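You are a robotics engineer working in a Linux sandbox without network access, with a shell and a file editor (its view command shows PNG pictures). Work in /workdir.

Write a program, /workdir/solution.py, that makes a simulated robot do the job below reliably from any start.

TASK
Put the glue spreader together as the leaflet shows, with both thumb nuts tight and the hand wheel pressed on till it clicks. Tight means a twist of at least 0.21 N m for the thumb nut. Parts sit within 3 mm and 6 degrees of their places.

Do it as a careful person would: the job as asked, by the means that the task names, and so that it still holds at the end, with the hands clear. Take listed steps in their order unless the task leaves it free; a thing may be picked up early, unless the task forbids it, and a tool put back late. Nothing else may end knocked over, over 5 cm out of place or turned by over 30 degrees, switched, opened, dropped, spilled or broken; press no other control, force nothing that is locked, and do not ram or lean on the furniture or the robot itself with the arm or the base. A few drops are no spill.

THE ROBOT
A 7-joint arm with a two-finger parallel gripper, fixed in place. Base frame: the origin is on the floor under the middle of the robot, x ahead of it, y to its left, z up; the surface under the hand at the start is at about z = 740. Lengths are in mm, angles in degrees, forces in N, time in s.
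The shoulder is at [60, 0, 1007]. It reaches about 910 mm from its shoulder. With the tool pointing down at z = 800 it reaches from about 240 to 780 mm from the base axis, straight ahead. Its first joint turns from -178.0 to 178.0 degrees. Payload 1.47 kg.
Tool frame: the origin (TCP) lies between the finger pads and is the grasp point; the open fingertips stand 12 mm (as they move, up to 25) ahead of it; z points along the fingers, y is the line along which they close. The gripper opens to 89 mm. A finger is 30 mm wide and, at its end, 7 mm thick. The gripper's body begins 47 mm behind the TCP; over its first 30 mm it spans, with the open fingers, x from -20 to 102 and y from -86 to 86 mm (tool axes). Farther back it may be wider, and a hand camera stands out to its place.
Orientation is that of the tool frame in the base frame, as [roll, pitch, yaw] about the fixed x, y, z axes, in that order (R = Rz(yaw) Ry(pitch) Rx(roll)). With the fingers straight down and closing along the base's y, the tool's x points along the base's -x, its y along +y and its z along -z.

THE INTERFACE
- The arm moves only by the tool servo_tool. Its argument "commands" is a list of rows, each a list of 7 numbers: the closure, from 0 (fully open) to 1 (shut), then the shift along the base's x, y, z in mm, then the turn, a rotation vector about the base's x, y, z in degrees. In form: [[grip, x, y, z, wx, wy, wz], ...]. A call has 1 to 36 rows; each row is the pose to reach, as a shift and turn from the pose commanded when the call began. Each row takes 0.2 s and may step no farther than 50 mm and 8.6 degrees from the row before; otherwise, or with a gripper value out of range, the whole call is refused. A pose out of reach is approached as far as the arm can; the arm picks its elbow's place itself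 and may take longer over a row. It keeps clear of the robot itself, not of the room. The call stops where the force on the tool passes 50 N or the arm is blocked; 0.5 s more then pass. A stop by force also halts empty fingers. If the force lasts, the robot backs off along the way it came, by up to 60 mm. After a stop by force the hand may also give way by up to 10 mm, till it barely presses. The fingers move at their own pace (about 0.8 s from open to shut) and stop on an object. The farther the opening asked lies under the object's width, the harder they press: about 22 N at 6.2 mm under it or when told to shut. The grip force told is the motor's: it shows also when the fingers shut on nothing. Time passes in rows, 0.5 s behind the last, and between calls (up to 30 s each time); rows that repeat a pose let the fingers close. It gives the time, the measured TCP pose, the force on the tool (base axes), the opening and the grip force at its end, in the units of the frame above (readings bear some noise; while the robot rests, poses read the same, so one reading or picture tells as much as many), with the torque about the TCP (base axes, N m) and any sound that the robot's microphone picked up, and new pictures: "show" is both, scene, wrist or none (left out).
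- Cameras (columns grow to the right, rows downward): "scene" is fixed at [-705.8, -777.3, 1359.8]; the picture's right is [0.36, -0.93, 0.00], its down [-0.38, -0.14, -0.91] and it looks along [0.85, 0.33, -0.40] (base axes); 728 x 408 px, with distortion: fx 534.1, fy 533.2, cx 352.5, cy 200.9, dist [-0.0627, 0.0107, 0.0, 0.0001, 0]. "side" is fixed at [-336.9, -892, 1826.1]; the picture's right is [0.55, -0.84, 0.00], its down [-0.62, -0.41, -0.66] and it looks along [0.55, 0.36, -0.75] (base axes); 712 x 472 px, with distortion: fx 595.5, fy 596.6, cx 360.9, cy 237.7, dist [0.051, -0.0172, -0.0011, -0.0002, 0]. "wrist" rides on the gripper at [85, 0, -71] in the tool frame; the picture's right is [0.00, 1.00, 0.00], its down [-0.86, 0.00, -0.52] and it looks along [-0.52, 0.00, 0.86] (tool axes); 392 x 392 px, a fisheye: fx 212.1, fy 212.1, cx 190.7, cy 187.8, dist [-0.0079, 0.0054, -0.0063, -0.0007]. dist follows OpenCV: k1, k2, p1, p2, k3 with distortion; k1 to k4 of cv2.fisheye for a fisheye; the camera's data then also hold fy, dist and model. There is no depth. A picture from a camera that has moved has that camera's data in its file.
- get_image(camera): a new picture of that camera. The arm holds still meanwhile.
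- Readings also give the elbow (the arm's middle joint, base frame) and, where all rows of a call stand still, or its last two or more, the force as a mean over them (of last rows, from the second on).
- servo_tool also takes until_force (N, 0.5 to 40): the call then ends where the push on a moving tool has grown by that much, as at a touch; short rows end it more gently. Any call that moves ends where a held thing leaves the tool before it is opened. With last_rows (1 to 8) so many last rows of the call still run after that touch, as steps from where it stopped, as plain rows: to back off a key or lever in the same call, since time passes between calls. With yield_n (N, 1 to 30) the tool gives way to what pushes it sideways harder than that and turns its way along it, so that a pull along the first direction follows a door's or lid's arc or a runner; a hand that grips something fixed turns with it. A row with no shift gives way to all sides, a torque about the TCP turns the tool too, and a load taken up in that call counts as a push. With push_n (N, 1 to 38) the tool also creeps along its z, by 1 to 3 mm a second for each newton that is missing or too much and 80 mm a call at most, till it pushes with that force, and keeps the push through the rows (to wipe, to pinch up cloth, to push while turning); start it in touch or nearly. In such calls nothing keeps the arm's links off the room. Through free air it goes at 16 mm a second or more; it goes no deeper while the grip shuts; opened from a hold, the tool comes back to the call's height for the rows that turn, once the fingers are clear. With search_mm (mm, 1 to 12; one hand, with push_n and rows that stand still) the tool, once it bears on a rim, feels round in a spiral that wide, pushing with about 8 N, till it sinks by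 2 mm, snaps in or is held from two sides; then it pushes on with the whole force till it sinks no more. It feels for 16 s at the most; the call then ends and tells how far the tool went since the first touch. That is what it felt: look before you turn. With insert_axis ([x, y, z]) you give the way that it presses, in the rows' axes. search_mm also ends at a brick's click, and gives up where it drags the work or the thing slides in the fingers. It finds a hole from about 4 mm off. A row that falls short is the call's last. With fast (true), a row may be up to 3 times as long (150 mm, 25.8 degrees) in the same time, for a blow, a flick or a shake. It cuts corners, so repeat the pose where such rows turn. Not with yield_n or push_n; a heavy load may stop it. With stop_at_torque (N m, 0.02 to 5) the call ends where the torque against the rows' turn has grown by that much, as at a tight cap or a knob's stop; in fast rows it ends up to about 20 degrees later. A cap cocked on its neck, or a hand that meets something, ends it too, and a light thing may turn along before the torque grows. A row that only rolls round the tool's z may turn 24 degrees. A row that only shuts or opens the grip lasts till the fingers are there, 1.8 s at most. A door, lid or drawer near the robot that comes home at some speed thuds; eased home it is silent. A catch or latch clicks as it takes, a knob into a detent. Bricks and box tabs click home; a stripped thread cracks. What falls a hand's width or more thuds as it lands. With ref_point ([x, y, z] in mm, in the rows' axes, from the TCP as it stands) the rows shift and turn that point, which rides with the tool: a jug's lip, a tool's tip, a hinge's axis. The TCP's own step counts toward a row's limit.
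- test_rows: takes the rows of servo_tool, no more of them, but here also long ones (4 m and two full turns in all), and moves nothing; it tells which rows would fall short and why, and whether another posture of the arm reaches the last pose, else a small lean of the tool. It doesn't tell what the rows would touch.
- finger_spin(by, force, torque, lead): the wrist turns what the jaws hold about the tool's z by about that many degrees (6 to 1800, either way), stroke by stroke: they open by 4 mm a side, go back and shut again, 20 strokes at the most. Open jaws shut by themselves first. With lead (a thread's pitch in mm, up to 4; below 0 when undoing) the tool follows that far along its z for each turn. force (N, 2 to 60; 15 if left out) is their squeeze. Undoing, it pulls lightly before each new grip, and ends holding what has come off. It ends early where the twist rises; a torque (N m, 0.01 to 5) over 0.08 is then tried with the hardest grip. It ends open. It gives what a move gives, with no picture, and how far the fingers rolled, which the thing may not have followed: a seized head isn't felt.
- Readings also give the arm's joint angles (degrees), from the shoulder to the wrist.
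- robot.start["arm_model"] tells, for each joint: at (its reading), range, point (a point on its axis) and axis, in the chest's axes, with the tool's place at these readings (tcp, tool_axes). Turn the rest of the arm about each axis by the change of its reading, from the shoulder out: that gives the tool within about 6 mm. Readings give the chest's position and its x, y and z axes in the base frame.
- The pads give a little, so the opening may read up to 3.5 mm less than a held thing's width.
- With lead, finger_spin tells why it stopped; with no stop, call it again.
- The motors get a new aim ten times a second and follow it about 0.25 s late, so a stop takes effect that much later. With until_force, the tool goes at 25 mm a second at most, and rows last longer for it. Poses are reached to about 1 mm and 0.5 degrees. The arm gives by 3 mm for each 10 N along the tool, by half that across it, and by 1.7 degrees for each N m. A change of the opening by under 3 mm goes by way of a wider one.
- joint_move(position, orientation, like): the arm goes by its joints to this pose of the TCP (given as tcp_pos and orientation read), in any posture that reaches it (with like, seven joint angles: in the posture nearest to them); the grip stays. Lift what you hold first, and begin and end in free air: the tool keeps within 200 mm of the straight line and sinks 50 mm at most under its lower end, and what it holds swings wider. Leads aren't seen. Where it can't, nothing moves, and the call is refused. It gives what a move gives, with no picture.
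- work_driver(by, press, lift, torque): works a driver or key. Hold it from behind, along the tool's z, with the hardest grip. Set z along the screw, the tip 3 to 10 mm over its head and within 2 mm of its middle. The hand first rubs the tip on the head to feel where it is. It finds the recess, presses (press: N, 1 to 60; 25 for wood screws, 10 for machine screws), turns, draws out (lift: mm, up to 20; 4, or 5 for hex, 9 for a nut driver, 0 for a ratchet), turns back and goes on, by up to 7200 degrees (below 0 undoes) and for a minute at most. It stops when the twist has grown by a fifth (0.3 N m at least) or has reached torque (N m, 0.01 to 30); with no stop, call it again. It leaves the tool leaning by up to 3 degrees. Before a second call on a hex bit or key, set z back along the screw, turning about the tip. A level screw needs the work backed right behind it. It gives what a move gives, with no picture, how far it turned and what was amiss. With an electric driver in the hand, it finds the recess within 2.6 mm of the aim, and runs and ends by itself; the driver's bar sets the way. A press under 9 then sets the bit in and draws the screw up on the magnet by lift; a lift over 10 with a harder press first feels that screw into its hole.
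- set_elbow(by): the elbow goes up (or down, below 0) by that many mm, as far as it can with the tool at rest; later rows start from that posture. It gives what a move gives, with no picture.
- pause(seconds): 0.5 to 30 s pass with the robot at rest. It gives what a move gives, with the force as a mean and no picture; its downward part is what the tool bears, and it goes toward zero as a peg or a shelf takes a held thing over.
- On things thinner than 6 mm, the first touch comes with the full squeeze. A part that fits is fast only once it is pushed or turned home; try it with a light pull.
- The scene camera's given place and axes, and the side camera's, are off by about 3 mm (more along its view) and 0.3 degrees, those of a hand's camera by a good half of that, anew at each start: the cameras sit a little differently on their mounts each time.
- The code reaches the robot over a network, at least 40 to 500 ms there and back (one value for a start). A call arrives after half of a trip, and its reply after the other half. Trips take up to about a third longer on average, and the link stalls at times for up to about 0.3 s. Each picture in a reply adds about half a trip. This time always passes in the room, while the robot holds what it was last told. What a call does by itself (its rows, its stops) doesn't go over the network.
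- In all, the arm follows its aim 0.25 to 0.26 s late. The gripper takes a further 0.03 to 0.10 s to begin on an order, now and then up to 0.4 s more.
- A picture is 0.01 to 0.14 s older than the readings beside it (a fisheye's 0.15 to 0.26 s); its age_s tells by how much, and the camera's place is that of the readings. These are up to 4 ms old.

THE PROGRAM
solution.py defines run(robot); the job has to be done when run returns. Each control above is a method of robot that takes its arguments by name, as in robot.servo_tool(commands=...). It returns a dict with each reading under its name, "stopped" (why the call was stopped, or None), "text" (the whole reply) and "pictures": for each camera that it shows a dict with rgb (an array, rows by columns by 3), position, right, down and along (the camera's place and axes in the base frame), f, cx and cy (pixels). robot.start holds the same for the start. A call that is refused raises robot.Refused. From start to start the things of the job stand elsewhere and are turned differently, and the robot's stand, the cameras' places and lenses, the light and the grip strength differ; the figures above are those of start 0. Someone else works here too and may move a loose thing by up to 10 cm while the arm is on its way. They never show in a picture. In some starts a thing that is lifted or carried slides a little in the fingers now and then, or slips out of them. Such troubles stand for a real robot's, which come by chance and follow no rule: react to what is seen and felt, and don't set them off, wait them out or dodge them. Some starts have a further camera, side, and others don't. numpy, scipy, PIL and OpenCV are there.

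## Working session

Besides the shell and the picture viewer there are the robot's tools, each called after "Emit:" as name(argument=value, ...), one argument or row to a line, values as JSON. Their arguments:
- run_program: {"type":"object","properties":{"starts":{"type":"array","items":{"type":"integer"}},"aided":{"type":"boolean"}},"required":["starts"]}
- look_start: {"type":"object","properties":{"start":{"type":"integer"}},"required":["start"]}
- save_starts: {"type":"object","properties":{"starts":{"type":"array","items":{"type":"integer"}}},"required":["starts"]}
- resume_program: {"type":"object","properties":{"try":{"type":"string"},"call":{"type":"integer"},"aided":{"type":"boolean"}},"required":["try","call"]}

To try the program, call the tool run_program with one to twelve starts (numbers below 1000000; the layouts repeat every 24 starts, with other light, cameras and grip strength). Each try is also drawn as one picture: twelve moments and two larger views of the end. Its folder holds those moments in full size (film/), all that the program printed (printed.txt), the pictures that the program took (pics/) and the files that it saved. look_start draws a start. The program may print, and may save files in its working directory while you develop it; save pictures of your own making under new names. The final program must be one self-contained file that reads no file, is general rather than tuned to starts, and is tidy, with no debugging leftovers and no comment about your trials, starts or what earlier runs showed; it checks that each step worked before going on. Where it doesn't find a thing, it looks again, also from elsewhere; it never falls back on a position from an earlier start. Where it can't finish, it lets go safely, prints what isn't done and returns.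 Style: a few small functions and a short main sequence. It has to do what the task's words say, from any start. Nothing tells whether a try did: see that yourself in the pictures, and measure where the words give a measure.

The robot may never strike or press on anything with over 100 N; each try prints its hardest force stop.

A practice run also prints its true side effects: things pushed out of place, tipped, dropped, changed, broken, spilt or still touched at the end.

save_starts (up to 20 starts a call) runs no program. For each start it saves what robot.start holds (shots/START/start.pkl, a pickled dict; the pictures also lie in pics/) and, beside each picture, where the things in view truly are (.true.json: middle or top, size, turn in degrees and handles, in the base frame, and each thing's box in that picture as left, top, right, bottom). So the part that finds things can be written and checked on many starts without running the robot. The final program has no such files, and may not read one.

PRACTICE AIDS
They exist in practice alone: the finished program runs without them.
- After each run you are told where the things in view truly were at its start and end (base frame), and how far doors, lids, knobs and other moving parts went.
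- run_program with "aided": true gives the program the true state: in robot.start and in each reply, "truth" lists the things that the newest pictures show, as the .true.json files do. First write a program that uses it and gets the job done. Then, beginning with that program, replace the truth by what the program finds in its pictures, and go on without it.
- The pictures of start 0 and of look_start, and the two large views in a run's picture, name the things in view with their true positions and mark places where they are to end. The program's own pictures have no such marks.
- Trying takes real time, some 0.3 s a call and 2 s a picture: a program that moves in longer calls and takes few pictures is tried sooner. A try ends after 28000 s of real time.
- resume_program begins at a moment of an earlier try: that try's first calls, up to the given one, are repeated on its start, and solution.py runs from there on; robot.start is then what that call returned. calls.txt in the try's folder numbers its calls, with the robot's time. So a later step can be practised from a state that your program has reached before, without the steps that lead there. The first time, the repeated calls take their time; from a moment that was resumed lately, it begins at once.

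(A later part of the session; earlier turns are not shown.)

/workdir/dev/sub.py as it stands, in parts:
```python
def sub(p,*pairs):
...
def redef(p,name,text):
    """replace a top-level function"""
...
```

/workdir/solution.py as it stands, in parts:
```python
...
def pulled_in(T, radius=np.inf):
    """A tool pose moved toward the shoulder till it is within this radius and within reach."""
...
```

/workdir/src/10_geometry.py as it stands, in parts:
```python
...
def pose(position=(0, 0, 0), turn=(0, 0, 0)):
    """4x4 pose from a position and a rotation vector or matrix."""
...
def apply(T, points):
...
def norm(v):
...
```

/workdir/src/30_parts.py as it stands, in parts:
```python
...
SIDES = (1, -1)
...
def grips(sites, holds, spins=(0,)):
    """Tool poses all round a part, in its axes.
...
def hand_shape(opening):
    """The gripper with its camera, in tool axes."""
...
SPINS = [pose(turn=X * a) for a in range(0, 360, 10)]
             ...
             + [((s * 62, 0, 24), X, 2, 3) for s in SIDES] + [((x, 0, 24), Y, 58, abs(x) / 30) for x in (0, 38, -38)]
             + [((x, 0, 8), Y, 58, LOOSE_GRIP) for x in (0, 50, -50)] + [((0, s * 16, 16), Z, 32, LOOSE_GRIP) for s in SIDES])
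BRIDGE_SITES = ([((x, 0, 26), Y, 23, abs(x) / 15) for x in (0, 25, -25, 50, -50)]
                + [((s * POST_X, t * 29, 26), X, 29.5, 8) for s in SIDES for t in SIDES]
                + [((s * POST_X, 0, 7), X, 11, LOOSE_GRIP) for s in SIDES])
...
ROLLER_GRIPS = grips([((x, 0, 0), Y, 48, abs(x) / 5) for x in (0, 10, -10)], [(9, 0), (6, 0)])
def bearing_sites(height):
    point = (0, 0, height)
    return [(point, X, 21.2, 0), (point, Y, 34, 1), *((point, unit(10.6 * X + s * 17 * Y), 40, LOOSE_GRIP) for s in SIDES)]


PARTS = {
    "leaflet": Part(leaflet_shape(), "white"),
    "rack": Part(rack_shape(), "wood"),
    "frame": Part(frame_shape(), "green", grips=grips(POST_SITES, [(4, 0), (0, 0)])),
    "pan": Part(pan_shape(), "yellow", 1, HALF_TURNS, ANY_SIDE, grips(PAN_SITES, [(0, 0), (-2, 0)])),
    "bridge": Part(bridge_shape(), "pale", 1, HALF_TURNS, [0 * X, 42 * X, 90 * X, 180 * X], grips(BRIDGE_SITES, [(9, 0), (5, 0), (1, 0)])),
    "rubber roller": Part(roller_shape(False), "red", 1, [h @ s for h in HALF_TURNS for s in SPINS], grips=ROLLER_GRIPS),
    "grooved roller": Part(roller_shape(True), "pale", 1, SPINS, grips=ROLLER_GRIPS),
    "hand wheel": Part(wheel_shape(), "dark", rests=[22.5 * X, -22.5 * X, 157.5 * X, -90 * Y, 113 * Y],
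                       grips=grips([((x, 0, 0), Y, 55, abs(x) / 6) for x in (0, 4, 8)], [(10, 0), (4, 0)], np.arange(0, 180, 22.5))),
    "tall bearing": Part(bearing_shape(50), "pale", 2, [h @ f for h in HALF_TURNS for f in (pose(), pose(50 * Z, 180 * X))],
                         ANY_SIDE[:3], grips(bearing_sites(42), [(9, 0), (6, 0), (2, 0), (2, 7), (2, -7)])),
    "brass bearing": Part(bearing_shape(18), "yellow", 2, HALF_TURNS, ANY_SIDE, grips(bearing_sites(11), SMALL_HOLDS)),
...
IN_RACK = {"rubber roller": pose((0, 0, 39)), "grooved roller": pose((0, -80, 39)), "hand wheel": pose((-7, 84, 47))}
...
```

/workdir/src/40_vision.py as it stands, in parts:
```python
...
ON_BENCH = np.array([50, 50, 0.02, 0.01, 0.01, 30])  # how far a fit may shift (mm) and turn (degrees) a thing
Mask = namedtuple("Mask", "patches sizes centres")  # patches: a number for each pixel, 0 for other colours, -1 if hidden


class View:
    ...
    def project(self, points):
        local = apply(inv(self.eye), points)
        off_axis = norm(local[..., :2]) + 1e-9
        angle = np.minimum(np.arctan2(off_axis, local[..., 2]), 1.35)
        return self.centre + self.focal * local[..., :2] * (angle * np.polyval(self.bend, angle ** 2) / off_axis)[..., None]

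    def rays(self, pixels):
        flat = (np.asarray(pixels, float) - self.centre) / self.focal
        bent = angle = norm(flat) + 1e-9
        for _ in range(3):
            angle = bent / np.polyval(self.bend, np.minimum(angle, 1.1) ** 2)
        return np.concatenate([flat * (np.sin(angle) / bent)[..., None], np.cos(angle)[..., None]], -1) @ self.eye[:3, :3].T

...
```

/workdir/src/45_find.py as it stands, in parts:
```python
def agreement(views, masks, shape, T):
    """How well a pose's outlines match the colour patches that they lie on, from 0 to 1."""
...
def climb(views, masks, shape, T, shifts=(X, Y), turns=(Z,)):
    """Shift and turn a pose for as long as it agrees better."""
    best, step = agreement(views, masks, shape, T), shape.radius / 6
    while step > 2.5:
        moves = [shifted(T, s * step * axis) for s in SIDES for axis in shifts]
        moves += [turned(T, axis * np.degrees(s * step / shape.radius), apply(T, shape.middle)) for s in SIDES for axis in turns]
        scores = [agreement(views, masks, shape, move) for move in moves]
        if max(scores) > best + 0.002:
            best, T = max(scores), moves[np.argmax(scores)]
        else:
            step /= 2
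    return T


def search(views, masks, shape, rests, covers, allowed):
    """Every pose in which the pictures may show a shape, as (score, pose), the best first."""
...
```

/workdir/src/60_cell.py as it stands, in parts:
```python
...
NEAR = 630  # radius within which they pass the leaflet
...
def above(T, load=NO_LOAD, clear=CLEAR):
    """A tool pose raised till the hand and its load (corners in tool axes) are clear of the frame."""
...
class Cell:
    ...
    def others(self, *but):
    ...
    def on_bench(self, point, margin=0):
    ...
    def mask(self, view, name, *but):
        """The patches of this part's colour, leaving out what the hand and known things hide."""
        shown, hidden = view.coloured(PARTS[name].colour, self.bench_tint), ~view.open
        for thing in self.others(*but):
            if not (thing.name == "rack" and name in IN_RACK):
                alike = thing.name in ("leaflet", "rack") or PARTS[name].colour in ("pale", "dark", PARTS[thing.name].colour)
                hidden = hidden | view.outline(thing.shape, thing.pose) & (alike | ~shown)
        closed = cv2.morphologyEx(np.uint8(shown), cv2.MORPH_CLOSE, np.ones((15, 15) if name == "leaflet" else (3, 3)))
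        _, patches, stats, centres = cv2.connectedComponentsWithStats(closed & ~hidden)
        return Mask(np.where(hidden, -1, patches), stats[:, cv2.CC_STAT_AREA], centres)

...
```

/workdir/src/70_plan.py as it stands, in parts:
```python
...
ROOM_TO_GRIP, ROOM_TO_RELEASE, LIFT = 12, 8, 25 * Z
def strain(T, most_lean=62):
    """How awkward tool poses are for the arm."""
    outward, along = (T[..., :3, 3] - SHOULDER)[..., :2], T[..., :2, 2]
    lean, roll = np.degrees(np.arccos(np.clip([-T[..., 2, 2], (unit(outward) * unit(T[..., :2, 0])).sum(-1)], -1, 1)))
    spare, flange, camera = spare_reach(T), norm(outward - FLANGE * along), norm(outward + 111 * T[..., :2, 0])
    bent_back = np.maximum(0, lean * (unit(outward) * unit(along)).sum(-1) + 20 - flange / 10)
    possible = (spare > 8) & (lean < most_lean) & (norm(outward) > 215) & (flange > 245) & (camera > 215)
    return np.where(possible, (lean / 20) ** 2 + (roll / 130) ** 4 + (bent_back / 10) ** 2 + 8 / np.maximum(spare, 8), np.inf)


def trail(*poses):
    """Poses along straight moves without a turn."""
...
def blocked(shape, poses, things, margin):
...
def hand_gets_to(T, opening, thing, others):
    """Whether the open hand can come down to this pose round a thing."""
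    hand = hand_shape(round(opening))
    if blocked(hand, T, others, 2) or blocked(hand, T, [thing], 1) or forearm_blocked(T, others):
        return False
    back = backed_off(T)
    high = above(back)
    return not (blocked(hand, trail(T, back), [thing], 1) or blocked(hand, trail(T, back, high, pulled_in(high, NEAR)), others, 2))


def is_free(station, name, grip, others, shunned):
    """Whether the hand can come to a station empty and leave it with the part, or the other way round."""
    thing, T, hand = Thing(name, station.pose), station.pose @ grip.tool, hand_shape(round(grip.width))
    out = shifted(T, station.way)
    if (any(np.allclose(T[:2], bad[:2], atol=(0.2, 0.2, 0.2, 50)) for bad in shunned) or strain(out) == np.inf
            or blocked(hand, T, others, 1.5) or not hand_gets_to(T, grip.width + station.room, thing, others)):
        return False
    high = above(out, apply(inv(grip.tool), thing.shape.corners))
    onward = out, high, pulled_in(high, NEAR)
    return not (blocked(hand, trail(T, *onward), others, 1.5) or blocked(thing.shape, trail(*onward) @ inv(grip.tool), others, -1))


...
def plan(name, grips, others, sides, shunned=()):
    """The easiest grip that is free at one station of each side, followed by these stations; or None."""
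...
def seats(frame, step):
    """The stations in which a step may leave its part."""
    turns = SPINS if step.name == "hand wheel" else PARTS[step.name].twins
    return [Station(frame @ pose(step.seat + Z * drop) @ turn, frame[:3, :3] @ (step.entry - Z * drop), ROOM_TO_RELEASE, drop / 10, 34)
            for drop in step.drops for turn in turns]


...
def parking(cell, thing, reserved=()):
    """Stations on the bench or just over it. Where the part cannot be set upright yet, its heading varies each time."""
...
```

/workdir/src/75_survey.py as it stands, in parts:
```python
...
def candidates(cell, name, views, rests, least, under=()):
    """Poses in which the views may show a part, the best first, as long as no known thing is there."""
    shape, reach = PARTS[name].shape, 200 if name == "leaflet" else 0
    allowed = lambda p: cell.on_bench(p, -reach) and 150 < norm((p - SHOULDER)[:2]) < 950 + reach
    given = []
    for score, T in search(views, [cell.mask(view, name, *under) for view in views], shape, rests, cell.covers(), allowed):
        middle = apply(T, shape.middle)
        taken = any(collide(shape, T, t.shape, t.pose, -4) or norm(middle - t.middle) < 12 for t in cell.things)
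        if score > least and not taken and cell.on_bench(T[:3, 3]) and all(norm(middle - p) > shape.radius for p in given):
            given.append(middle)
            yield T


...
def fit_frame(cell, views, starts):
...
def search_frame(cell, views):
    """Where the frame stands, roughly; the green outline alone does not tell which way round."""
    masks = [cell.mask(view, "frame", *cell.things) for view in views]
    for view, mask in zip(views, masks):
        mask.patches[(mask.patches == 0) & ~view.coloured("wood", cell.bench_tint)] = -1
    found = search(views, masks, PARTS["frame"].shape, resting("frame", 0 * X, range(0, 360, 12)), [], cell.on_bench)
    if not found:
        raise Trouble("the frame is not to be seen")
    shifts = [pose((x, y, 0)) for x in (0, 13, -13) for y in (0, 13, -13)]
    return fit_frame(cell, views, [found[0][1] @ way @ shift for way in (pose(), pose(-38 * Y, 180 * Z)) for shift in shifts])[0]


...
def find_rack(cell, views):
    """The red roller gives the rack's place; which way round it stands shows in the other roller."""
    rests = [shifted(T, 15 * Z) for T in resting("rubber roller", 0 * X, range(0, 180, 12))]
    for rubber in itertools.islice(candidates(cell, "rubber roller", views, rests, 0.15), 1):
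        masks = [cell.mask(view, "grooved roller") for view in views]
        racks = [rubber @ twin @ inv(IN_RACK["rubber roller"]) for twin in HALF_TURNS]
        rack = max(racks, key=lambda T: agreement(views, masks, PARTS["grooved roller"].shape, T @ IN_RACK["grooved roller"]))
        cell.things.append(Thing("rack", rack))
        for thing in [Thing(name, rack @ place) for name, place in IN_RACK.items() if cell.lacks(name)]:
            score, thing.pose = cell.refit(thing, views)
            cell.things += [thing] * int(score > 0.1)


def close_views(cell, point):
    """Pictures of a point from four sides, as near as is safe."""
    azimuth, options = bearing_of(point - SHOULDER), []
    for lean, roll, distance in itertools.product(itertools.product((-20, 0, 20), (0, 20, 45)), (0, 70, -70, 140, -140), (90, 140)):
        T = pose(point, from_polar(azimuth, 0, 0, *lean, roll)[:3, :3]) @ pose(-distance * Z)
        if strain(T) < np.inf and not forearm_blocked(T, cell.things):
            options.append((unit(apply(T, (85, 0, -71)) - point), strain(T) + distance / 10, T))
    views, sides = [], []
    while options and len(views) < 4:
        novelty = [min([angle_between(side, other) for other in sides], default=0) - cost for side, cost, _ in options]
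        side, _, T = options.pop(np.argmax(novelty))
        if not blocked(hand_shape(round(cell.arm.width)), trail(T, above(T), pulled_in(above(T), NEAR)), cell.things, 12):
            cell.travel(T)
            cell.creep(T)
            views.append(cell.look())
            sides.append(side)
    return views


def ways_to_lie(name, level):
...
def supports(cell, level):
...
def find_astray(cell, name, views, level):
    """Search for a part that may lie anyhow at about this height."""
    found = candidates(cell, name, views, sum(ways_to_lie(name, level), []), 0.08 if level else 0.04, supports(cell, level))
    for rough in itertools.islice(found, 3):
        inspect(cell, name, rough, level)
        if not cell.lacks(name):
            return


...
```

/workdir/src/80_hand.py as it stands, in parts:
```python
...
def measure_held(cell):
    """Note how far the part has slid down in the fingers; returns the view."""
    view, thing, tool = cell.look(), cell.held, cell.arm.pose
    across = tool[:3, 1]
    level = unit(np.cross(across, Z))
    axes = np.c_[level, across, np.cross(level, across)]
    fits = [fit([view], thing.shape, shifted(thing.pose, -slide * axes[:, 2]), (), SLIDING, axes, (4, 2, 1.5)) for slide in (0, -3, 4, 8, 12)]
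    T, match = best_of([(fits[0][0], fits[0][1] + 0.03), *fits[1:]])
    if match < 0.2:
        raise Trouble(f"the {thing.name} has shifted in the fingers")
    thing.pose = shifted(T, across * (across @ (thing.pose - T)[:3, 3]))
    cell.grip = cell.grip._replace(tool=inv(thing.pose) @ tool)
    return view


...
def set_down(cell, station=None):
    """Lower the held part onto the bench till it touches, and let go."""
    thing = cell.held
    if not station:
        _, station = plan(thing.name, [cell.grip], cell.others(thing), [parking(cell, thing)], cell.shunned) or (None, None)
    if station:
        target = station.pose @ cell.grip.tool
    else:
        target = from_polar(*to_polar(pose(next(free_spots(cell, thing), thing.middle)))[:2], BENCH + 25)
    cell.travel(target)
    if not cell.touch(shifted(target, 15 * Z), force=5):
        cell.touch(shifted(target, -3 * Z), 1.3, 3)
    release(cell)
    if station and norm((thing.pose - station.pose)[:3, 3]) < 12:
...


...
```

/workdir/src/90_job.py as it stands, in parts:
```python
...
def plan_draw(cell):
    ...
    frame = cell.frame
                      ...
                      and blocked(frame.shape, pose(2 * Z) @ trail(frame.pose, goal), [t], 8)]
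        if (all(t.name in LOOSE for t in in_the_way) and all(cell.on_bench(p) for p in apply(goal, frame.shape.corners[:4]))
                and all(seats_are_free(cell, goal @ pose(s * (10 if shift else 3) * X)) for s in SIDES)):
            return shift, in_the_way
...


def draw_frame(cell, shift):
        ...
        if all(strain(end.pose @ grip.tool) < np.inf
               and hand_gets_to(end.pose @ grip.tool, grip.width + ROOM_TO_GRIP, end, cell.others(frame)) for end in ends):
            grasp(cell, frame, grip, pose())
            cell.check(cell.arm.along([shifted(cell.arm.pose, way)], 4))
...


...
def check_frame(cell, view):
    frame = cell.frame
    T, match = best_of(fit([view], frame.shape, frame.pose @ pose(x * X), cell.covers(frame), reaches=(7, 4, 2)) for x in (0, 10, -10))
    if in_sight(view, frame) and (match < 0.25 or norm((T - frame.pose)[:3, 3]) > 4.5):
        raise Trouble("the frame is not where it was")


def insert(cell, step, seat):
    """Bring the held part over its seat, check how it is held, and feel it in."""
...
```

```bash
cd /workdir && python3 - <<'EOF'
import sys; sys.path.insert(0,'dev')
from sub import sub, redef
redef('src/10_geometry.py','wrap','')
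EOF
./build.sh final && cp solution.py /tmp/before.py && python3 - <<'EOF'
import sys; sys.path.insert(0,'dev')
from sub import sub
sub('src/30_parts.py',
 ("for x in (0, 50, -50)] + [((0, s * 16, 16)", "for x in (0, 50, -50)]\n             + [((0, s * 16, 16)"),
 ("(point, Y, 34, 1), *((point,", "(point, Y, 34, 1),\n            *((point,"),
 ("90 * X, 180 * X], grips(BRIDGE_SITES", "90 * X, 180 * X],\n                   grips(BRIDGE_SITES"),
 ("for s in SPINS], grips=ROLLER_GRIPS),", "for s in SPINS],\n                          grips=ROLLER_GRIPS),"),
 ("for x in (0, 4, 8)], [(10, 0), (4, 0)],", "for x in (0, 4, 8)],\n                                   [(10, 0), (4, 0)],"),
 ('"pale", 2, [h @ f for', '"pale", 2,\n                         [h @ f for'))
sub('src/40_vision.py',
 ('Mask = namedtuple("Mask", "patches sizes centres")  # patches: a number for each pixel, 0 for other colours, -1 if hidden',
  '# patches: a number for each pixel, 0 for other colours, -1 if hidden\nMask = namedtuple("Mask", "patches sizes centres")'),
 ("        return self.centre + self.focal * local[..., :2] * (angle * np.polyval(self.bend, angle ** 2) / off_axis)[..., None]",
  "        bent = angle * np.polyval(self.bend, angle ** 2)\n        return self.centre + self.focal * local[..., :2] * (bent / off_axis)[..., None]"),
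 ("        return np.concatenate([flat * (np.sin(angle) / bent)[..., None], np.cos(angle)[..., None]], -1) @ self.eye[:3, :3].T",
  "        local = np.concatenate([flat * (np.sin(angle) / bent)[..., None], np.cos(angle)[..., None]], -1)\n        return local @ self.eye[:3, :3].T"))
sub('src/45_find.py',("apply(T, shape.middle)) for s in SIDES for axis in turns]","apply(T, shape.middle))\n                  for s in SIDES for axis in turns]"))
sub('src/60_cell.py',('alike = thing.name in ("leaflet", "rack") or PARTS[name].colour in ("pale", "dark", PARTS[thing.name].colour)',
  'alike = (thing.name in ("leaflet", "rack")\n                         or PARTS[name].colour in ("pale", "dark", PARTS[thing.name].colour))'))
sub('src/70_plan.py',
 ("    return np.where(possible, (lean / 20) ** 2 + (roll / 130) ** 4 + (bent_back / 10) ** 2 + 8 / np.maximum(spare, 8), np.inf)",
  "    cost = (lean / 20) ** 2 + (roll / 130) ** 4 + (bent_back / 10) ** 2 + 8 / np.maximum(spare, 8)\n    return np.where(possible, cost, np.inf)"),
 ("[thing], 1) or blocked(hand, trail(T, back, high","[thing], 1)\n                or blocked(hand, trail(T, back, high"),
 ("others, 1.5) or blocked(thing.shape,","others, 1.5)\n                or blocked(thing.shape,"),
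 ("(step.entry - Z * drop), ROOM_TO_RELEASE,","(step.entry - Z * drop),\n                    ROOM_TO_RELEASE,"))
sub('src/75_survey.py',
 ("    given = []\n    for score, T in search(views, [cell.mask(view, name, *under) for view in views], shape,",
  "    masks, given = [cell.mask(view, name, *under) for view in views], []\n    for score, T in search(views, masks, shape,"),
 ("        if score > least and not taken and cell.on_bench(T[:3, 3]) and all(norm(middle - p) > shape.radius for p in given):",
  "        if (score > least and not taken and cell.on_bench(T[:3, 3])\n                and all(norm(middle - p) > shape.radius for p in given)):"),
 ("    return fit_frame(cell, views, [found[0][1] @ way @ shift for way in (pose(), pose(-38 * Y, 180 * Z)) for shift in shifts])[0]",
  "    starts = [found[0][1] @ way @ shift for way in (pose(), pose(-38 * Y, 180 * Z)) for shift in shifts]\n    return fit_frame(cell, views, starts)[0]"),
 ('        rack = max(racks, key=lambda T: agreement(views, masks, PARTS["grooved roller"].shape, T @ IN_RACK["grooved roller"]))',
  '        grooved = PARTS["grooved roller"].shape\n        rack = max(racks, key=lambda T: agreement(views, masks, grooved, T @ IN_RACK["grooved roller"]))'),
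 ("    for lean, roll, distance in itertools.product(itertools.product((-20, 0, 20), (0, 20, 45)), (0, 70, -70, 140, -140), (90, 140)):",
  "    leans = itertools.product((-20, 0, 20), (0, 20, 45))\n    for lean, roll, distance in itertools.product(leans, (0, 70, -70, 140, -140), (90, 140)):"),
 ("        if not blocked(hand_shape(round(cell.arm.width)), trail(T, above(T), pulled_in(above(T), NEAR)), cell.things, 12):",
  "        way = trail(T, above(T), pulled_in(above(T), NEAR))\n        if not blocked(hand_shape(round(cell.arm.width)), way, cell.things, 12):"),
 ("    found = candidates(cell, name, views, sum(ways_to_lie(name, level), []), 0.08 if level else 0.04, supports(cell, level))",
  "    rests = sum(ways_to_lie(name, level), [])\n    found = candidates(cell, name, views, rests, 0.08 if level else 0.04, supports(cell, level))"))
sub('src/80_hand.py',
 ("(4, 2, 1.5)) for slide in","(4, 2, 1.5))\n            for slide in"),
 ("        _, station = plan(thing.name, [cell.grip], cell.others(thing), [parking(cell, thing)], cell.shunned) or (None, None)",
  "        found = plan(thing.name, [cell.grip], cell.others(thing), [parking(cell, thing)], cell.shunned)\n        station = found and found[1]"))
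sub('src/90_job.py',
 ("for t in in_the_way) and all(cell.on_bench","for t in in_the_way)\n                and all(cell.on_bench"),
 ("end, cell.others(frame)) for end in ends):","end, cell.others(frame))\n               for end in ends):"),
 ("reaches=(7, 4, 2)) for x in (0, 10, -10))","reaches=(7, 4, 2))\n                       for x in (0, 10, -10))"))
EOF
./build.sh final && awk 'length>120{print FILENAME":"FNR":"length": "$0}' src/*.py; python3 - <<'EOF'
import ast,difflib
a,b=(ast.unparse(ast.parse(open(p).read())).split('\n') for p in('/tmp/before.py','/workdir/solution.py'))
print('\n'.join(l for l in difflib.unified_diff(a,b,n=0,lineterm='') if not l.startswith('@@')))
EOF
./build.sh
```

```text
1480 solution.py
1506 solution.py
--- 
+++ 
-        return self.centre + self.focal * local[..., :2] * (angle * np.polyval(self.bend, angle ** 2) / off_axis)[..., None]
+        bent = angle * np.polyval(self.bend, angle ** 2)
+        return self.centre + self.focal * local[..., :2] * (bent / off_axis)[..., None]
-        return np.concatenate([flat * (np.sin(angle) / bent)[..., None], np.cos(angle)[..., None]], -1) @ self.eye[:3, :3].T
+        local = np.concatenate([flat * (np.sin(angle) / bent)[..., None], np.cos(angle)[..., None]], -1)
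+        return local @ self.eye[:3, :3].T
-    return np.where(possible, (lean / 20) ** 2 + (roll / 130) ** 4 + (bent_back / 10) ** 2 + 8 / np.maximum(spare, 8), np.inf)
+    cost = (lean / 20) ** 2 + (roll / 130) ** 4 + (bent_back / 10) ** 2 + 8 / np.maximum(spare, 8)
+    return np.where(possible, cost, np.inf)
-    given = []
-    for score, T in search(views, [cell.mask(view, name, *under) for view in views], shape, rests, cell.covers(), allowed):
+    masks, given = ([cell.mask(view, name, *under) for view in views], [])
+    for score, T in search(views, masks, shape, rests, cell.covers(), allowed):
-    return fit_frame(cell, views, [found[0][1] @ way @ shift for way in (pose(), pose(-38 * Y, 180 * Z)) for shift in shifts])[0]
+    starts = [found[0][1] @ way @ shift for way in (pose(), pose(-38 * Y, 180 * Z)) for shift in shifts]
+    return fit_frame(cell, views, starts)[0]
-        rack = max(racks, key=lambda T: agreement(views, masks, PARTS['grooved roller'].shape, T @ IN_RACK['grooved roller']))
+        grooved = PARTS['grooved roller'].shape
+        rack = max(racks, key=lambda T: agreement(views, masks, grooved, T @ IN_RACK['grooved roller']))
-    for lean, roll, distance in itertools.product(itertools.product((-20, 0, 20), (0, 20, 45)), (0, 70, -70, 140, -140), (90, 140)):
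+    leans = itertools.product((-20, 0, 20), (0, 20, 45))
+    for lean, roll, distance in itertools.product(leans, (0, 70, -70, 140, -140), (90, 140)):
-        if not blocked(hand_shape(round(cell.arm.width)), trail(T, above(T), pulled_in(above(T), NEAR)), cell.things, 12):
+        way = trail(T, above(T), pulled_in(above(T), NEAR))
+        if not blocked(hand_shape(round(cell.arm.width)), way, cell.things, 12):
-    found = candidates(cell, name, views, sum(ways_to_lie(name, level), []), 0.08 if level else 0.04, supports(cell, level))
+    rests = sum(ways_to_lie(name, level), [])
+    found = candidates(cell, name, views, rests, 0.08 if level else 0.04, supports(cell, level))
-        _, station = plan(thing.name, [cell.grip], cell.others(thing), [parking(cell, thing)], cell.shunned) or (None, None)
+        found = plan(thing.name, [cell.grip], cell.others(thing), [parking(cell, thing)], cell.shunned)
+        station = found and found[1]
1584 solution.py
```

Emit:
run_program(
  starts=[121,134,138,140],
  aided=false,
)

```text
start 121: the program ran to its end; ended at 1164 s after 313 calls; force stops 0; side effects: none; picture: runs/028_start121/film.png
truly, at the start (base frame, mm): spreader frame middle [576.0, 243.0, 819.0], turned 30.0 degrees; glue pan middle [271.0, 388.0, 756.0], turned 106.0 degrees; brass bearing middle [352.0, 279.0, 749.0], turned -76.0 degrees; tall bearing middle [316.0, 605.0, 765.0], turned 156.0 degrees; brass bearing middle [466.0, 346.0, 749.0], turned -160.0 degrees; tall bearing middle [369.0, 449.0, 765.0], turned -85.0 degrees; grooved roller middle [725.0, -43.0, 779.0], turned -136.0 degrees; rubber roller middle [774.0, 22.0, 779.0], turned -136.0 degrees; top bridge middle [617.0, 580.0, 755.0],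 turned -158.0 degrees; thumb nut middle [428.0, 528.0, 748.0], turned -152.0 degrees; thumb nut middle [390.0, 700.0, 748.0], turned 51.0 degrees; hand wheel middle [833.0, 81.0, 787.0], turned 152.0 degrees
truly, at the end (base frame, mm): spreader frame middle [528.0, 214.0, 819.0], turned 29.0 degrees; glue pan middle [519.0, 231.0, 769.0], turned -151.0 degrees; brass bearing middle [598.0, 275.0, 789.0], turned -151.0 degrees; tall bearing middle [440.0, 186.0, 823.0], turned 29.0 degrees; brass bearing middle [440.0, 187.0, 789.0], turned -151.0 degrees; tall bearing middle [598.0, 275.0, 823.0], turned -151.0 degrees; grooved roller middle [529.0, 236.0, 798.0], turned -61.0 degrees; rubber roller middle [519.0, 231.0, 848.0], turned -61.0 degrees; top bridge middle [519.0, 230.0, 870.0], turned -151.0 degrees; thumb nut middle [585.0, 297.0, 894.0], turned 178.0 degrees; thumb nut middle [453.0, 165.0, 894.0], turned -14.0 degrees; hand wheel middle [630.0, 293.0, 798.0], turned -61.0 degrees
The glue spreader is put together.

start 134: the program ran to its end; ended at 915 s after 363 calls; force stops 0; side effects: bearing mid is still touched; picture: runs/028_start134/film.png
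truly, at the start (base frame, mm): spreader frame middle [529.0, 84.0, 819.0], turned 99.0 degrees; glue pan middle [721.0, -9.0, 756.0], turned -6.0 degrees; brass bearing middle [553.0, 267.0, 749.0], turned 141.0 degrees; tall bearing middle [335.0, 228.0, 765.0], turned -95.0 degrees; brass bearing middle [393.0, 80.0, 749.0], turned 26.0 degrees; tall bearing middle [800.0, 215.0, 765.0], turned -166.0 degrees; grooved roller middle [514.0, -288.0, 779.0], turned -154.0 degrees; rubber roller middle [580.0, -242.0, 779.0], turned -154.0 degrees; top bridge middle [618.0, 430.0, 755.0], turned -8.0 degrees; thumb nut middle [464.0, 512.0, 748.0], turned 31.0 degrees; thumb nut middle [699.0, 271.0, 748.0], turned 36.0 degrees; hand wheel middle [656.0, -205.0, 787.0], turned 133.0 degrees
truly, at the end (base frame, mm): spreader frame middle [529.0, 84.0, 819.0], turned 99.0 degrees; glue pan middle [510.0, 80.0, 769.0], turned -81.0 degrees; brass bearing middle [525.0, -8.0, 789.0], turned 99.0 degrees; tall bearing middle [496.0, 170.0, 823.0], turned -80.0 degrees; brass bearing middle [495.0, 170.0, 789.0], turned -80.0 degrees; tall bearing middle [324.0, 414.0, 1025.0], turned -171.0 degrees; grooved roller middle [508.0, 94.0, 798.0], turned 10.0 degrees; rubber roller middle [580.0, -242.0, 779.0], turned -154.0 degrees; top bridge middle [618.0, 430.0, 755.0], turned -8.0 degrees; thumb nut middle [464.0, 512.0, 748.0], turned 31.0 degrees; thumb nut middle [699.0, 271.0, 748.0], turned 36.0 degrees; hand wheel middle [656.0, -205.0, 787.0], turned 140.0 degrees
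Setback: the pan is not where it was.
Setback: the brass bearing slipped out of the fingers.
Setback: the tall bearing slipped out of the fingers.
Setback: the arm was stopped: out of reach.
Setback: the arm was stopped: out of reach.
Setback: the arm was stopped: out of reach.
Setback: the arm was stopped: out of reach.
Setback: the arm was stopped: out of reach.
Setback: the arm was stopped: out of reach.
Setback: the arm was stopped: out of reach.
Not done: tall bearing, rubber roller, bridge, thumb nut, thumb nut, hand wheel.

start 138: the program ran to its end; ended at 1845 s after 499 calls; force stops 0; side effects: none; picture: runs/028_start138/film.png
truly, at the start (base frame, mm): spreader frame middle [450.0, 25.0, 819.0], turned 96.0 degrees; glue pan middle [646.0, -3.0, 756.0], turned 124.0 degrees; brass bearing middle [740.0, -5.0, 749.0], turned 176.0 degrees; tall bearing middle [793.0, 25.0, 765.0], turned 33.0 degrees; brass bearing middle [656.0, 140.0, 749.0], turned -86.0 degrees; tall bearing middle [538.0, 177.0, 765.0], turned -156.0 degrees; grooved roller middle [488.0, -313.0, 779.0], turned 179.0 degrees; rubber roller middle [568.0, -302.0, 779.0], turned 179.0 degrees; top bridge middle [687.0, 378.0, 755.0], turned 88.0 degrees; thumb nut middle [483.0, 266.0, 748.0], turned -150.0 degrees; thumb nut middle [508.0, 472.0, 748.0], turned -144.0 degrees; hand wheel middle [652.0, -304.0, 787.0], turned 106.0 degrees
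truly, at the end (base frame, mm): spreader frame middle [450.0, 25.0, 819.0], turned 97.0 degrees; glue pan middle [431.0, 22.0, 769.0], turned 96.0 degrees; brass bearing middle [442.0, -67.0, 789.0], turned -83.0 degrees; tall bearing middle [442.0, -67.0, 823.0], turned 97.0 degrees; brass bearing middle [421.0, 112.0, 789.0], turned -84.0 degrees; tall bearing middle [421.0, 112.0, 823.0], turned -83.0 degrees; grooved roller middle [430.0, 34.0, 798.0], turned 7.0 degrees; rubber roller middle [431.0, 22.0, 848.0], turned -173.0 degrees; top bridge middle [432.0, 23.0, 870.0], turned -84.0 degrees; thumb nut middle [396.0, 109.0, 894.0], turned 178.0 degrees; thumb nut middle [466.0, -64.0, 894.0], turned 132.0 degrees; hand wheel middle [417.0, 150.0, 798.0], turned -173.0 degrees
Setback: the brass bearing slipped out of the fingers.
Setback: the brass bearing slipped out of the fingers.
Setback: the thumb nut is not where it was.
Setback: the thumb nut slipped out of the fingers.
The glue spreader is put together.

start 140: the program ran to its end; ended at 1088 s after 321 calls; force stops 0; side effects: none; picture: runs/028_start140/film.png
truly, at the start (base frame, mm): spreader frame middle [472.0, 22.0, 819.0], turned 180.0 degrees; glue pan middle [499.0, 367.0, 756.0], turned -56.0 degrees; brass bearing middle [636.0, 316.0, 749.0], turned 72.0 degrees; tall bearing middle [638.0, 379.0, 765.0], turned 168.0 degrees; brass bearing middle [698.0, 435.0, 749.0], turned 97.0 degrees; tall bearing middle [538.0, 206.0, 765.0], turned 46.0 degrees; grooved roller middle [627.0, -231.0, 779.0], turned 148.0 degrees; rubber roller middle [702.0, -263.0, 779.0], turned 148.0 degrees; top bridge middle [663.0, 169.0, 755.0], turned 84.0 degrees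; thumb nut middle [392.0, 195.0, 748.0], turned 108.0 degrees; thumb nut middle [409.0, 486.0, 748.0], turned 78.0 degrees; hand wheel middle [774.0, -307.0, 787.0], turned 76.0 degrees
truly, at the end (base frame, mm): spreader frame middle [529.0, 23.0, 819.0], turned 179.0 degrees; glue pan middle [529.0, 4.0, 769.0], turned 180.0 degrees; brass bearing middle [439.0, 5.0, 789.0], turned 179.0 degrees; tall bearing middle [620.0, 3.0, 823.0], turned 179.0 degrees; brass bearing middle [620.0, 3.0, 789.0], turned 179.0 degrees; tall bearing middle [439.0, 5.0, 823.0], turned 179.0 degrees; grooved roller middle [518.0, 4.0, 798.0], turned 89.0 degrees; rubber roller middle [528.0, 4.0, 848.0], turned 89.0 degrees; top bridge middle [529.0, 4.0, 870.0], turned -1.0 degrees; thumb nut middle [439.0, -20.0, 894.0], turned 38.0 degrees; thumb nut middle [619.0, 28.0, 894.0], turned 11.0 degrees; hand wheel middle [401.0, 6.0, 798.0], turned 89.0 degrees
The glue spreader is put together.
```

```bash
cd /workdir && python3 dev/sum.py 028; grep -n "TROUBLE" runs/028_start134/log.txt | head; grep -h "fingers rolled" runs/028*/log.txt | grep stopped | cut -c1-20,150-400; grep -h "heard" runs/028*/log.txt | sed 's/.*heard/heard/' | cut -c1-80 | sort | uniq -c
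```

```text
028_start121 draw_frame | pan 0 (.73 1.2) | bras 0 (.72 1.0) | bras 0 (.57 0.5) | groo 0 (.64 0.7) | tall 0 (.74 1.8) | tall 0 (.77 1.2) | rubb 0 (.57 0.6) | brid 0 (.87 1.1) | thum 1 T (.60 0.4) | thum 1 T (.65 0.7) | hand 0 *snap
028_start134 | pan 
    !! the pan is not where it was find_astray inspect t0 | pan <x0.0 z1.8 r0> 0 (.46 1.3) | bras 
    !! the brass bearing slipped out of the fingers find_astray inspect t0 | bras 0 (.67 0.5) | bras 2 (.56 0.5) | groo 0 (.67 1.3) | tall 1 (.59 0.7) | tall park set_down 
    !! the tall bearing slipped out of the fingers find_astray inspect t90 | tall park set_down 
    !! the arm was stopped: out of reach set_down 
    !! the arm was stopped: out of reach set_down 
    !! the arm was stopped: out of reach set_down 
    !! the arm was stopped: out of reach set_down 
    !! the arm was stopped: out of reach set_down 
    !! the arm was stopped: out of reach set_down 
    !! the arm was stopped: out of reach
028_start138 | pan 0 (.51 1.1) | bras 3 (.61 0.5) | bras 
    !! the brass bearing slipped out of the fingers find_astray inspect t0 | bras *thud 
    !! the brass bearing slipped out of the fingers find_astray inspect t0 | bras 0 (.71 0.5) | groo <x0.1 z-1.1 r0> 0 (.55 0.8) | tall 0 (.70 0.5) | tall <x0.4 z-1.6 r0> 1 (.59 1.6) | rubb <x0.0 z-1.3 r0> 0 (.61 0.9) | brid 0 (.72 0.2) | thum 1 T (.51 0.3) | thum 
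    !! the thumb nut is not where it was find_astray inspect t0 | thum *thud 
    !! the thumb nut slipped out of the fingers find_astray inspect t1 | thum 1 T (.68 0.4) | hand <x-0.3 z-1.3 r0> 0 *snap
028_start140 park set_down draw_frame | pan <x-0.0 z1.9 r0> 0 (.64 1.4) | bras 0 (.60 0.8) | bras <x-0.5 z1.9 r0> 0 (.65 0.5) | groo 0 (.59 0.7) | tall 0 (.54 0.6) | tall 0 (.50 0.3) | rubb 0 (.50 1.3) | brid 0 (.91 0.4) | thum 1 T (.69 0.9) | thum 1 T (.49 0.5) | hand 1
60:!! TROUBLE the pan is not where it was
196:!! TROUBLE the brass bearing slipped out of the fingers
445:!! TROUBLE the tall bearing slipped out of the fingers
541:!! TROUBLE the arm was stopped: out of reach
549:!! TROUBLE the arm was stopped: out of reach
557:!! TROUBLE the arm was stopped: out of reach
565:!! TROUBLE the arm was stopped: out of reach
573:!! TROUBLE the arm was stopped: out of reach
581:!! TROUBLE the arm was stopped: out of reach
589:!! TROUBLE the arm was stopped: out of reach
   #256 t=870 finge 0.16, 0.02] fingers rolled: 391.0 strokes: 5 stopped: the twist at the wrist rose to the torque asked for
   #283 t=1085 finge.19, -0.17] fingers rolled: 222.0 strokes: 4 stopped: the twist at the wrist rose to the torque asked for
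   #334 t=1206 finge0.06, 0.09] fingers rolled: 506.0 strokes: 5 stopped: the twist at the wrist rose to the torque asked for
   #471 t=1766 finge11, -0.07] fingers rolled: 222.0 strokes: 4 stopped: the twist at the wrist rose to the torque asked for
   #269 t=815 finge 15, 0.11] fingers rolled: 222.0 strokes: 4 stopped: the twist at the wrist rose to the torque asked for
   #294 t=1021 finge.12, 0.12] fingers rolled: 264.0 strokes: 4 stopped: the twist at the wrist rose to the torque asked for
      2 heard: snap
      1 heard: snap stopped in row 21: TOUCH
      1 heard: thud
      1 heard: thud stopped in row 24: the held thing left the tool; the commanded pose 
```

View /workdir/runs/028_start134/film.png

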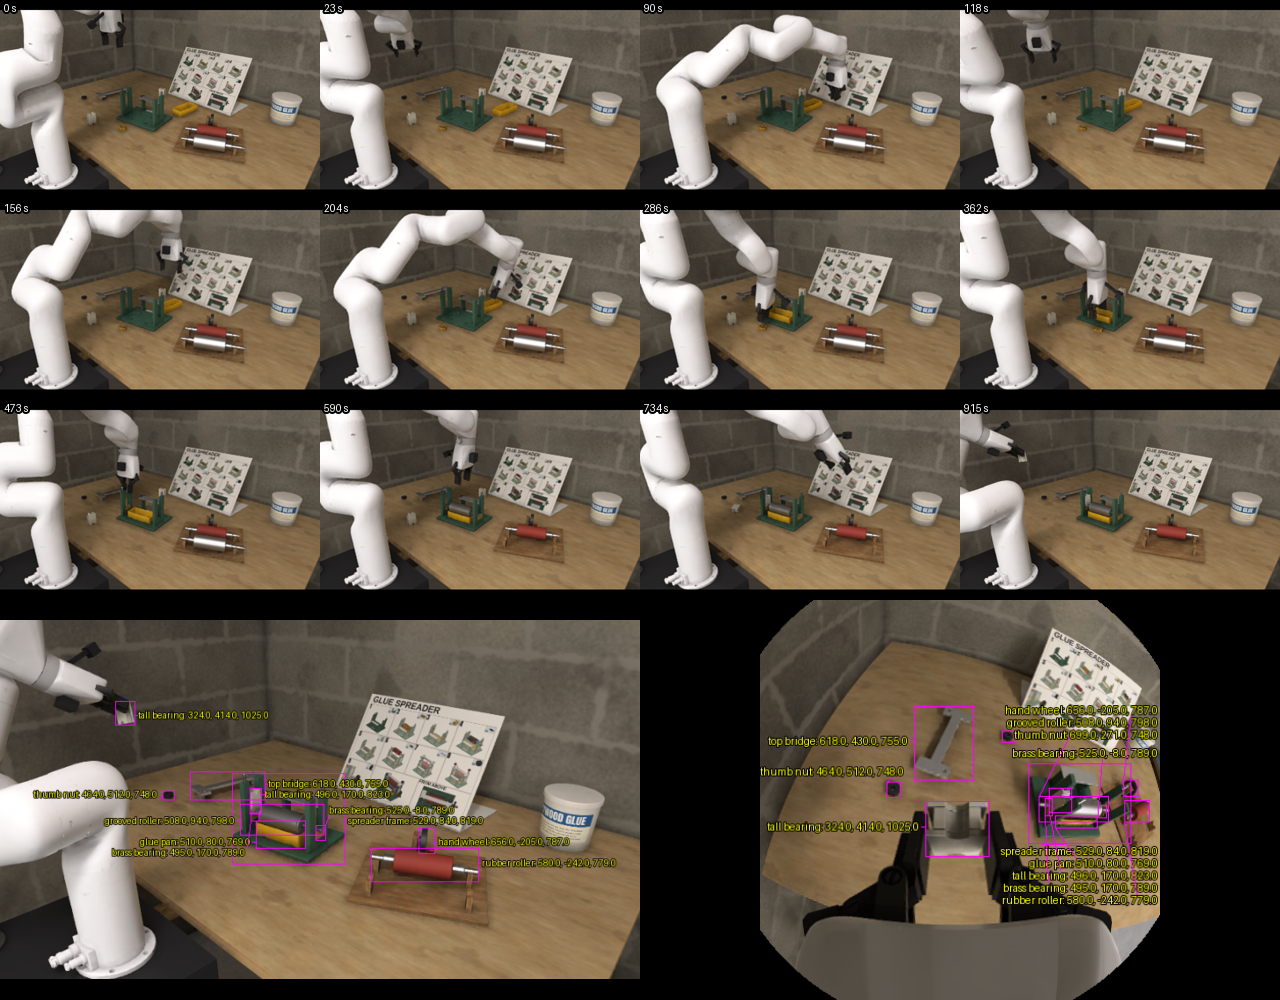

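```bash
cd /workdir && sed -n 415,446p runs/028_start134/log.txt | cut -c1-330; echo ...; sed -n 498,560p runs/028_start134/log.txt | cut -c1-520
```

```text
   #248 t=654 servo 1r g0.48 d[0.0, 0.0, 0.0]  -> [784.8, 212.5, 952.8] F [0.2, 0.5, -0.4] w 46.4 mean force: [-0.04, 0.1, -0.13]
   #249 t=660 servo 26r g0.48 d[-0.2, -0.6, -112.6] {'until_force': 8} -> [784.8, 211.9, 839.4] F [-0.6, 0.4, -0.2] w 46.4
   #250 picture
  refit tall bearing score 0.43 moved [-0.29 -0.35 -0.  ] 0.3 at [799.9  215.05 740.  ]
   #251 t=663 servo 12r g0.48 d[11.2, 2.3, -43.3] {'until_force': 8} -> [796.3, 213.7, 796.9] F [-0.3, -0.1, 0.0] w 46.4
   #252 t=664 servo 1r g1.00 d[0.0, 0.0, 0.0]  -> [796.6, 213.4, 796.6] F [-0.1, -0.5, 0.0] w 33.7 mean force: [-0.26, -0.3, 0.2]
   #253 t=667 servo 9r g1.00 d[0.0, 0.0, 25.0] {'until_force': 20} -> [796.6, 213.7, 821.5] F [0.0, 1.1, 1.2] w 33.7
>> set_down
   #254 t=670 servo 12r g1.00 d[-18.1, -5.6, 159.9]  -> [778.0, 208.7, 980.7] F [0.0, 1.0, -0.7] w 33.7
   #255 t=672 servo 9r g1.00 d[-113.0, -32.8, 0.1]  -> [664.5, 175.4, 981.0] F [-0.8, -0.1, -0.6] w 33.7
   #256 t=677 servo 18r g1.00 d[-257.5, 141.9, 0.0]  -> [407.9, 318.7, 981.2] F [-0.8, -0.3, -0.7] w 33.7
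   #257 t=684 servo 36r g1.00 d[-0.1, -0.2, -168.5] {'until_force': 5} -> [407.5, 317.5, 813.2] F [-0.5, 0.2, -0.9] w 33.7
   #258 t=685 servo 1r g1.00 d[-0.0, -0.0, -1.5] {'until_force': 5} -> [407.6, 317.6, 811.5] F [0.6, 0.1, 0.0] w 33.7
   #259 t=689 servo 17r g1.00 d[-0.0, -0.0, -18.0] {'until_force': 3} -> [407.8, 317.3, 796.5] F [-0.3, -0.7, 0.5] w 33.7 stopped in row 17: TOUCH
>> release
   #260 t=690 servo 1r g0.53 d[0.0, 0.0, 0.0]  -> [407.8, 317.4, 796.5] F [0.2, -0.3, 0.1] w 41.9 mean force: [-0.24, -0.33, -0.14]
   #261 t=693 servo 12r g0.53 d[-7.9, -8.3, 43.5] {'until_force': 8} -> [400.2, 309.1, 840.1] F [-0.5, -0.3, 0.4] w 41.9
  plan[fetch] tool [ 0.    0.   57.98] z [ 0.  0. -1.] w 21.2 c0.0 [ 42. 474. 798.   0.  -0. -87.] [ -1. 465. 856.   0.   0.  11.]
>> pick tall bearing
   #262 t=695 servo 6r g0.53 d[0.5, -0.0, 113.1]  -> [399.2, 309.0, 953.3] F [-0.3, -0.3, 0.3] w 41.9
   #263 t=699 servo 16r g0.53 d[9.9, 10.9, -3.1]  -> [410.1, 320.5, 949.8] F [0.3, 0.1, -0.4] w 41.9
   #264 picture
  refit tall bearing score 0.39 moved [ 0.9   0.09 -0.  ] -0.8 at [410.57 320.7  740.  ]
   #265 t=700 servo 1r g0.63 d[0.0, 0.0, 0.0]  -> [410.2, 320.4, 950.0] F [-0.7, -0.7, 0.1] w 33.1 mean force: [-0.06, 0.01, -0.19]
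   #266 t=706 servo 25r g0.63 d[0.5, 0.6, -107.0] {'until_force': 8} -> [411.1, 320.0, 842.3] F [0.3, 0.1, 0.2] w 33.1
   #267 picture
  refit tall bearing score 0.42 moved [-0.19  0.11 -0.  ] 0.7 at [410.36 320.64 740.  ]
   #268 t=710 servo 12r g0.63 d[-0.3, 0.1, -44.9] {'until_force': 8} -> [409.9, 320.3, 798.0] F [0.2, 1.0, 0.1] w 33.1
   #269 t=711 servo 1r g1.00 d[0.0, 0.0, 0.0]  -> [409.9, 320.3, 798.0] F [-0.1, -0.2, 0.9] w 20.9 mean force: [0.3, -0.05, 0.12]
   #270 t=713 servo 9r g1.00 d[0.0, 0.0, 25.0] {'until_force': 20} -> [410.2, 321.1, 823.5] F [-0.7, -0.1, 0.3] w 0.0
!! TROUBLE the tall bearing slipped out of the fingers
>> get_clear
...
  fit[inspect] ['tall bearing'] match 0.27 moved [-3.59  0.89 -1.1 ] [ -1.46   3.72 -10.3 ] at [446.1  355.75 753.77] -47.5
  fit[inspect] ['tall bearing'] match 0.57 moved [ 0.26 -0.05  0.07] [0.21 0.25 0.16] at [410.87 321.04 750.33] -170.0
  inspected [410.78 321.03 750.6 ] tilt 90
<< inspect 11.4s
<< find_astray 25.1s
  mount [-1.34  0.37 -4.1 ] [-0.14  0.19  0.03]
   frame  [528.8  83.8 818.5] 99.4 tilt 0
   leaflet  [914.    8.4 877.5] -93.7 tilt 0
   rack  [ 584.6 -239.5  770.9] -64.3 tilt 0
   rubber roller  [ 580.5 -241.4  778.9] -64.3 tilt 0
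   hand wheel  [ 656.4 -205.2  786.9] -64.8 tilt 0
   bridge  [617.6 430.4 755. ] 171.7 tilt 0
   thumb nut  [699.2 271.4 748.5] 4.5 tilt 0
   thumb nut  [464.1 512.6 748.5] 31.7 tilt 0
   pan FITTED [510.1  80.7 768. ] -80.6 tilt 0
   brass bearing FITTED [495.4 169.8 789. ] -80.6 tilt 0
   brass bearing FITTED [524.8  -8.4 789. ] 99.4 tilt 0
   grooved roller FITTED [508.1  92.5 798. ] 99.4 tilt 180
   tall bearing FITTED [495.3 169.8 823. ] -80.6 tilt 0
   tall bearing  [429.2 338.  750.6] 179.9 tilt 90
<< survey 29.9s
>> make_room
>> do_step tall bearing
  no plan[fetch]
>> park tall bearing
  plan[park] tool [22.91  0.   47.15] z [-0.87  0.   -0.5 ] w 34 c3.5 [  42.  478.  774.    0.   30. -180.] [ 61. 491. 787. -53.  29. -61.]
>> pick tall bearing
   #313 t=856 servo 7r g0.00 d[-0.3, -0.2, 127.7]  -> [384.5, 338.8, 957.1] F [-0.7, -0.3, 0.3] w 88.3
   #314 t=860 servo 18r g0.00 d[10.7, -31.5, -3.3]  -> [396.8, 308.0, 954.1] F [-0.3, -0.4, -0.2] w 88.3
   #315 picture
  refit tall bearing score 0.68 moved [ 0.    0.21 -0.14] 0.0 at [410.54 321.09 750.6 ]
   #316 t=862 servo 1r g0.48 d[0.0, 0.0, 0.0]  -> [396.7, 308.0, 954.0] F [-0.6, 0.0, 0.3] w 45.6 mean force: [-0.01, 0.01, -0.08]
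   #317 t=869 servo 32r g0.48 d[-0.4, 0.1, -141.6] {'until_force': 8} -> [396.4, 308.8, 813.2] F [-0.1, -1.4, 0.9] w 45.6
   #318 picture
  refit tall bearing score 0.65 moved [ 0.   -0.32  0.67] 0.0 at [411.24 321.31 750.6 ]
   #319 t=873 servo 13r g0.48 d[17.3, 15.2, -39.1] {'until_force': 8} -> [413.6, 322.6, 773.3] F [0.3, 0.1, 0.5] w 45.6
   #320 t=874 servo 1r g1.00 d[0.0, 0.0, 0.0]  -> [413.6, 322.6, 773.4] F [-0.7, 0.2, -0.1] w 34.1 mean force: [0.08, -0.1, 0.01]
   #321 t=876 servo 9r g1.00 d[0.0, 0.0, 25.0] {'until_force': 20} -> [413.1, 323.5, 799.0] F [-0.9, 0.6, 0.5] w 34.1
>> set_down
   #322 t=880 servo 11r g1.00 d[-0.3, 0.4, 159.9]  -> [413.1, 324.3, 958.0] F [-0.3, -0.6, -0.3] w 34.1 [111, 23, -87, 115, -133, -41, -43]
   #323 t=888 servo 33r g1.00 d[-115.9, 106.4, 14.0]  -> [309.9, 421.1, 979.2] F [-0.1, 0.3, -0.1] w 34.1 out of reach, approached as far as the arm can: row 30 (row 30: joint 2, 6, 7 at its end (1 is at the shoulder); short by 6.0 mm and 7.0 degrees) [110, 118, -145, 108, -90, -94, 175]
   #324 t=890 servo 7r g1.00 d[0.0, 0.0, 74.0]  -> [310.4, 422.2, 1051.9] F [0.6, 0.0, -0.8] w 34.1 [118, 98, -135, 100, -107, -82, 175]
   #325 t=891 servo 8r g1.00 d[-12.8, 8.7, -80.6]  -> [307.8, 422.6, 1039.4] F [-0.4, -0.5, 0.4] w 34.1 out of reach, approached as far as the arm can: row 3 (row 3: joint 6, 7 at its end (1 is at the shoulder); short by 14.0 mm and 4.0 degrees) [108, 109, -148, 102, -94, -94, 175]
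!! TROUBLE the arm was stopped: out of reach
>> get_clear
   #326 t=892 servo 1r g1.00 d[0.0, 0.0, 0.0] {'until_force': 20} -> [307.9, 422.7, 1039.0] F [0.3, -0.2, 0.4] w 34.1 mean force: [0.39, -0.16, -0.04] [108, 109, -148, 102, -94, -94, 175]
>> set_down
  plan[set_down] tool [22.8   0.   47.39] z [-0.87  0.   -0.5 ] w 34 c3.5 [ 61. 491. 787. -53.  29. -61.]
   #327 t=893 servo 7r g1.00 d[-10.6, 7.4, -67.0]  -> [307.2, 422.4, 1037.3] F [-0.5, 0.0, -0.9] w 34.1 out of reach, approached as far as the arm can: row 2 (row 2: joint 6, 7 at its end (1 is at the shoulder); short by 10.0 mm and 3.0 degrees) [108, 109, -148, 103, -94, -94, 175]
   #328 t=894 servo 1r g1.00 d[0.0, 0.0, 15.3]  -> [306.4, 421.1, 1052.1] F [-0.2, 0.9, -0.2] w 34.1 [110, 105, -146, 101, -97, -92, 175]
   #329 t=895 servo 8r g1.00 d[-9.9, 7.8, -80.1]  -> [306.2, 421.2, 1048.7] F [0.7, 0.0, -0.1] w 34.1 out of reach, approached as far as the arm can: row 2 (row 2: joint 6, 7 at its end (1 is at the shoulder); short by 9.0 mm and 2.0 degrees) [108, 107, -149, 102, -95, -95, 175]
!! TROUBLE the arm was stopped: out of reach
>> get_clear
   #330 t=896 servo 1r g1.00 d[0.0, 0.0, 0.0] {'until_force': 20} -> [306.1, 421.3, 1048.7] F [0.0, 1.0, -0.3] w 34.1 mean force: [0.11, -0.1, -0.34] [108, 107, -149, 102, -95, -95, 175]
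>> set_down
  plan[set_down] tool [22.8   0.   47.39] z [-0.87  0.   -0.5 ] w 34 c3.5 [ 61. 491. 787. -53.  29. -61.]
   #331 t=897 servo 7r g1.00 d[-9.0, 8.8, -76.3]  -> [306.0, 421.2, 1047.3] F [-0.7, -0.1, -0.4] w 34.1 out of reach, approached as far as the arm can: row 1 (row 1: joint 6, 7 at its end (1 is at the shoulder); short by 3.0 mm and 1.0 degrees) [108, 108, -149, 102, -95, -95, 176]
   #332 t=898 servo 1r g1.00 d[0.0, 0.0, 5.2]  -> [306.0, 421.3, 1052.1] F [-0.7, 0.3, -0.5] w 34.1 [109, 106, -148, 101, -96, -94, 175]
   #333 t=899 servo 8r g1.00 d[-8.8, 8.8, -80.1]  -> [305.7, 420.3, 1048.2] F [-0.3, -0.2, -0.3] w 34.1 out of reach, approached as far as the arm can: row 2 (row 2: joint 6, 7 at its end (1 is at the shoulder); short by 9.0 mm and 2.0 degrees) [108, 108, -149, 102, -95, -95, 175]
!! TROUBLE the arm was stopped: out of reach
>> get_clear
   #334 t=900 servo 1r g1.00 d[0.0, 0.0, 0.0] {'until_force': 20} -> [305.6, 420.4, 1048.1] F [0.3, 0.1, 0.6] w 34.1 mean force: [0.18, -0.16, -0.32] [108, 108, -149, 102, -95, -95, 175]
>> set_down
```

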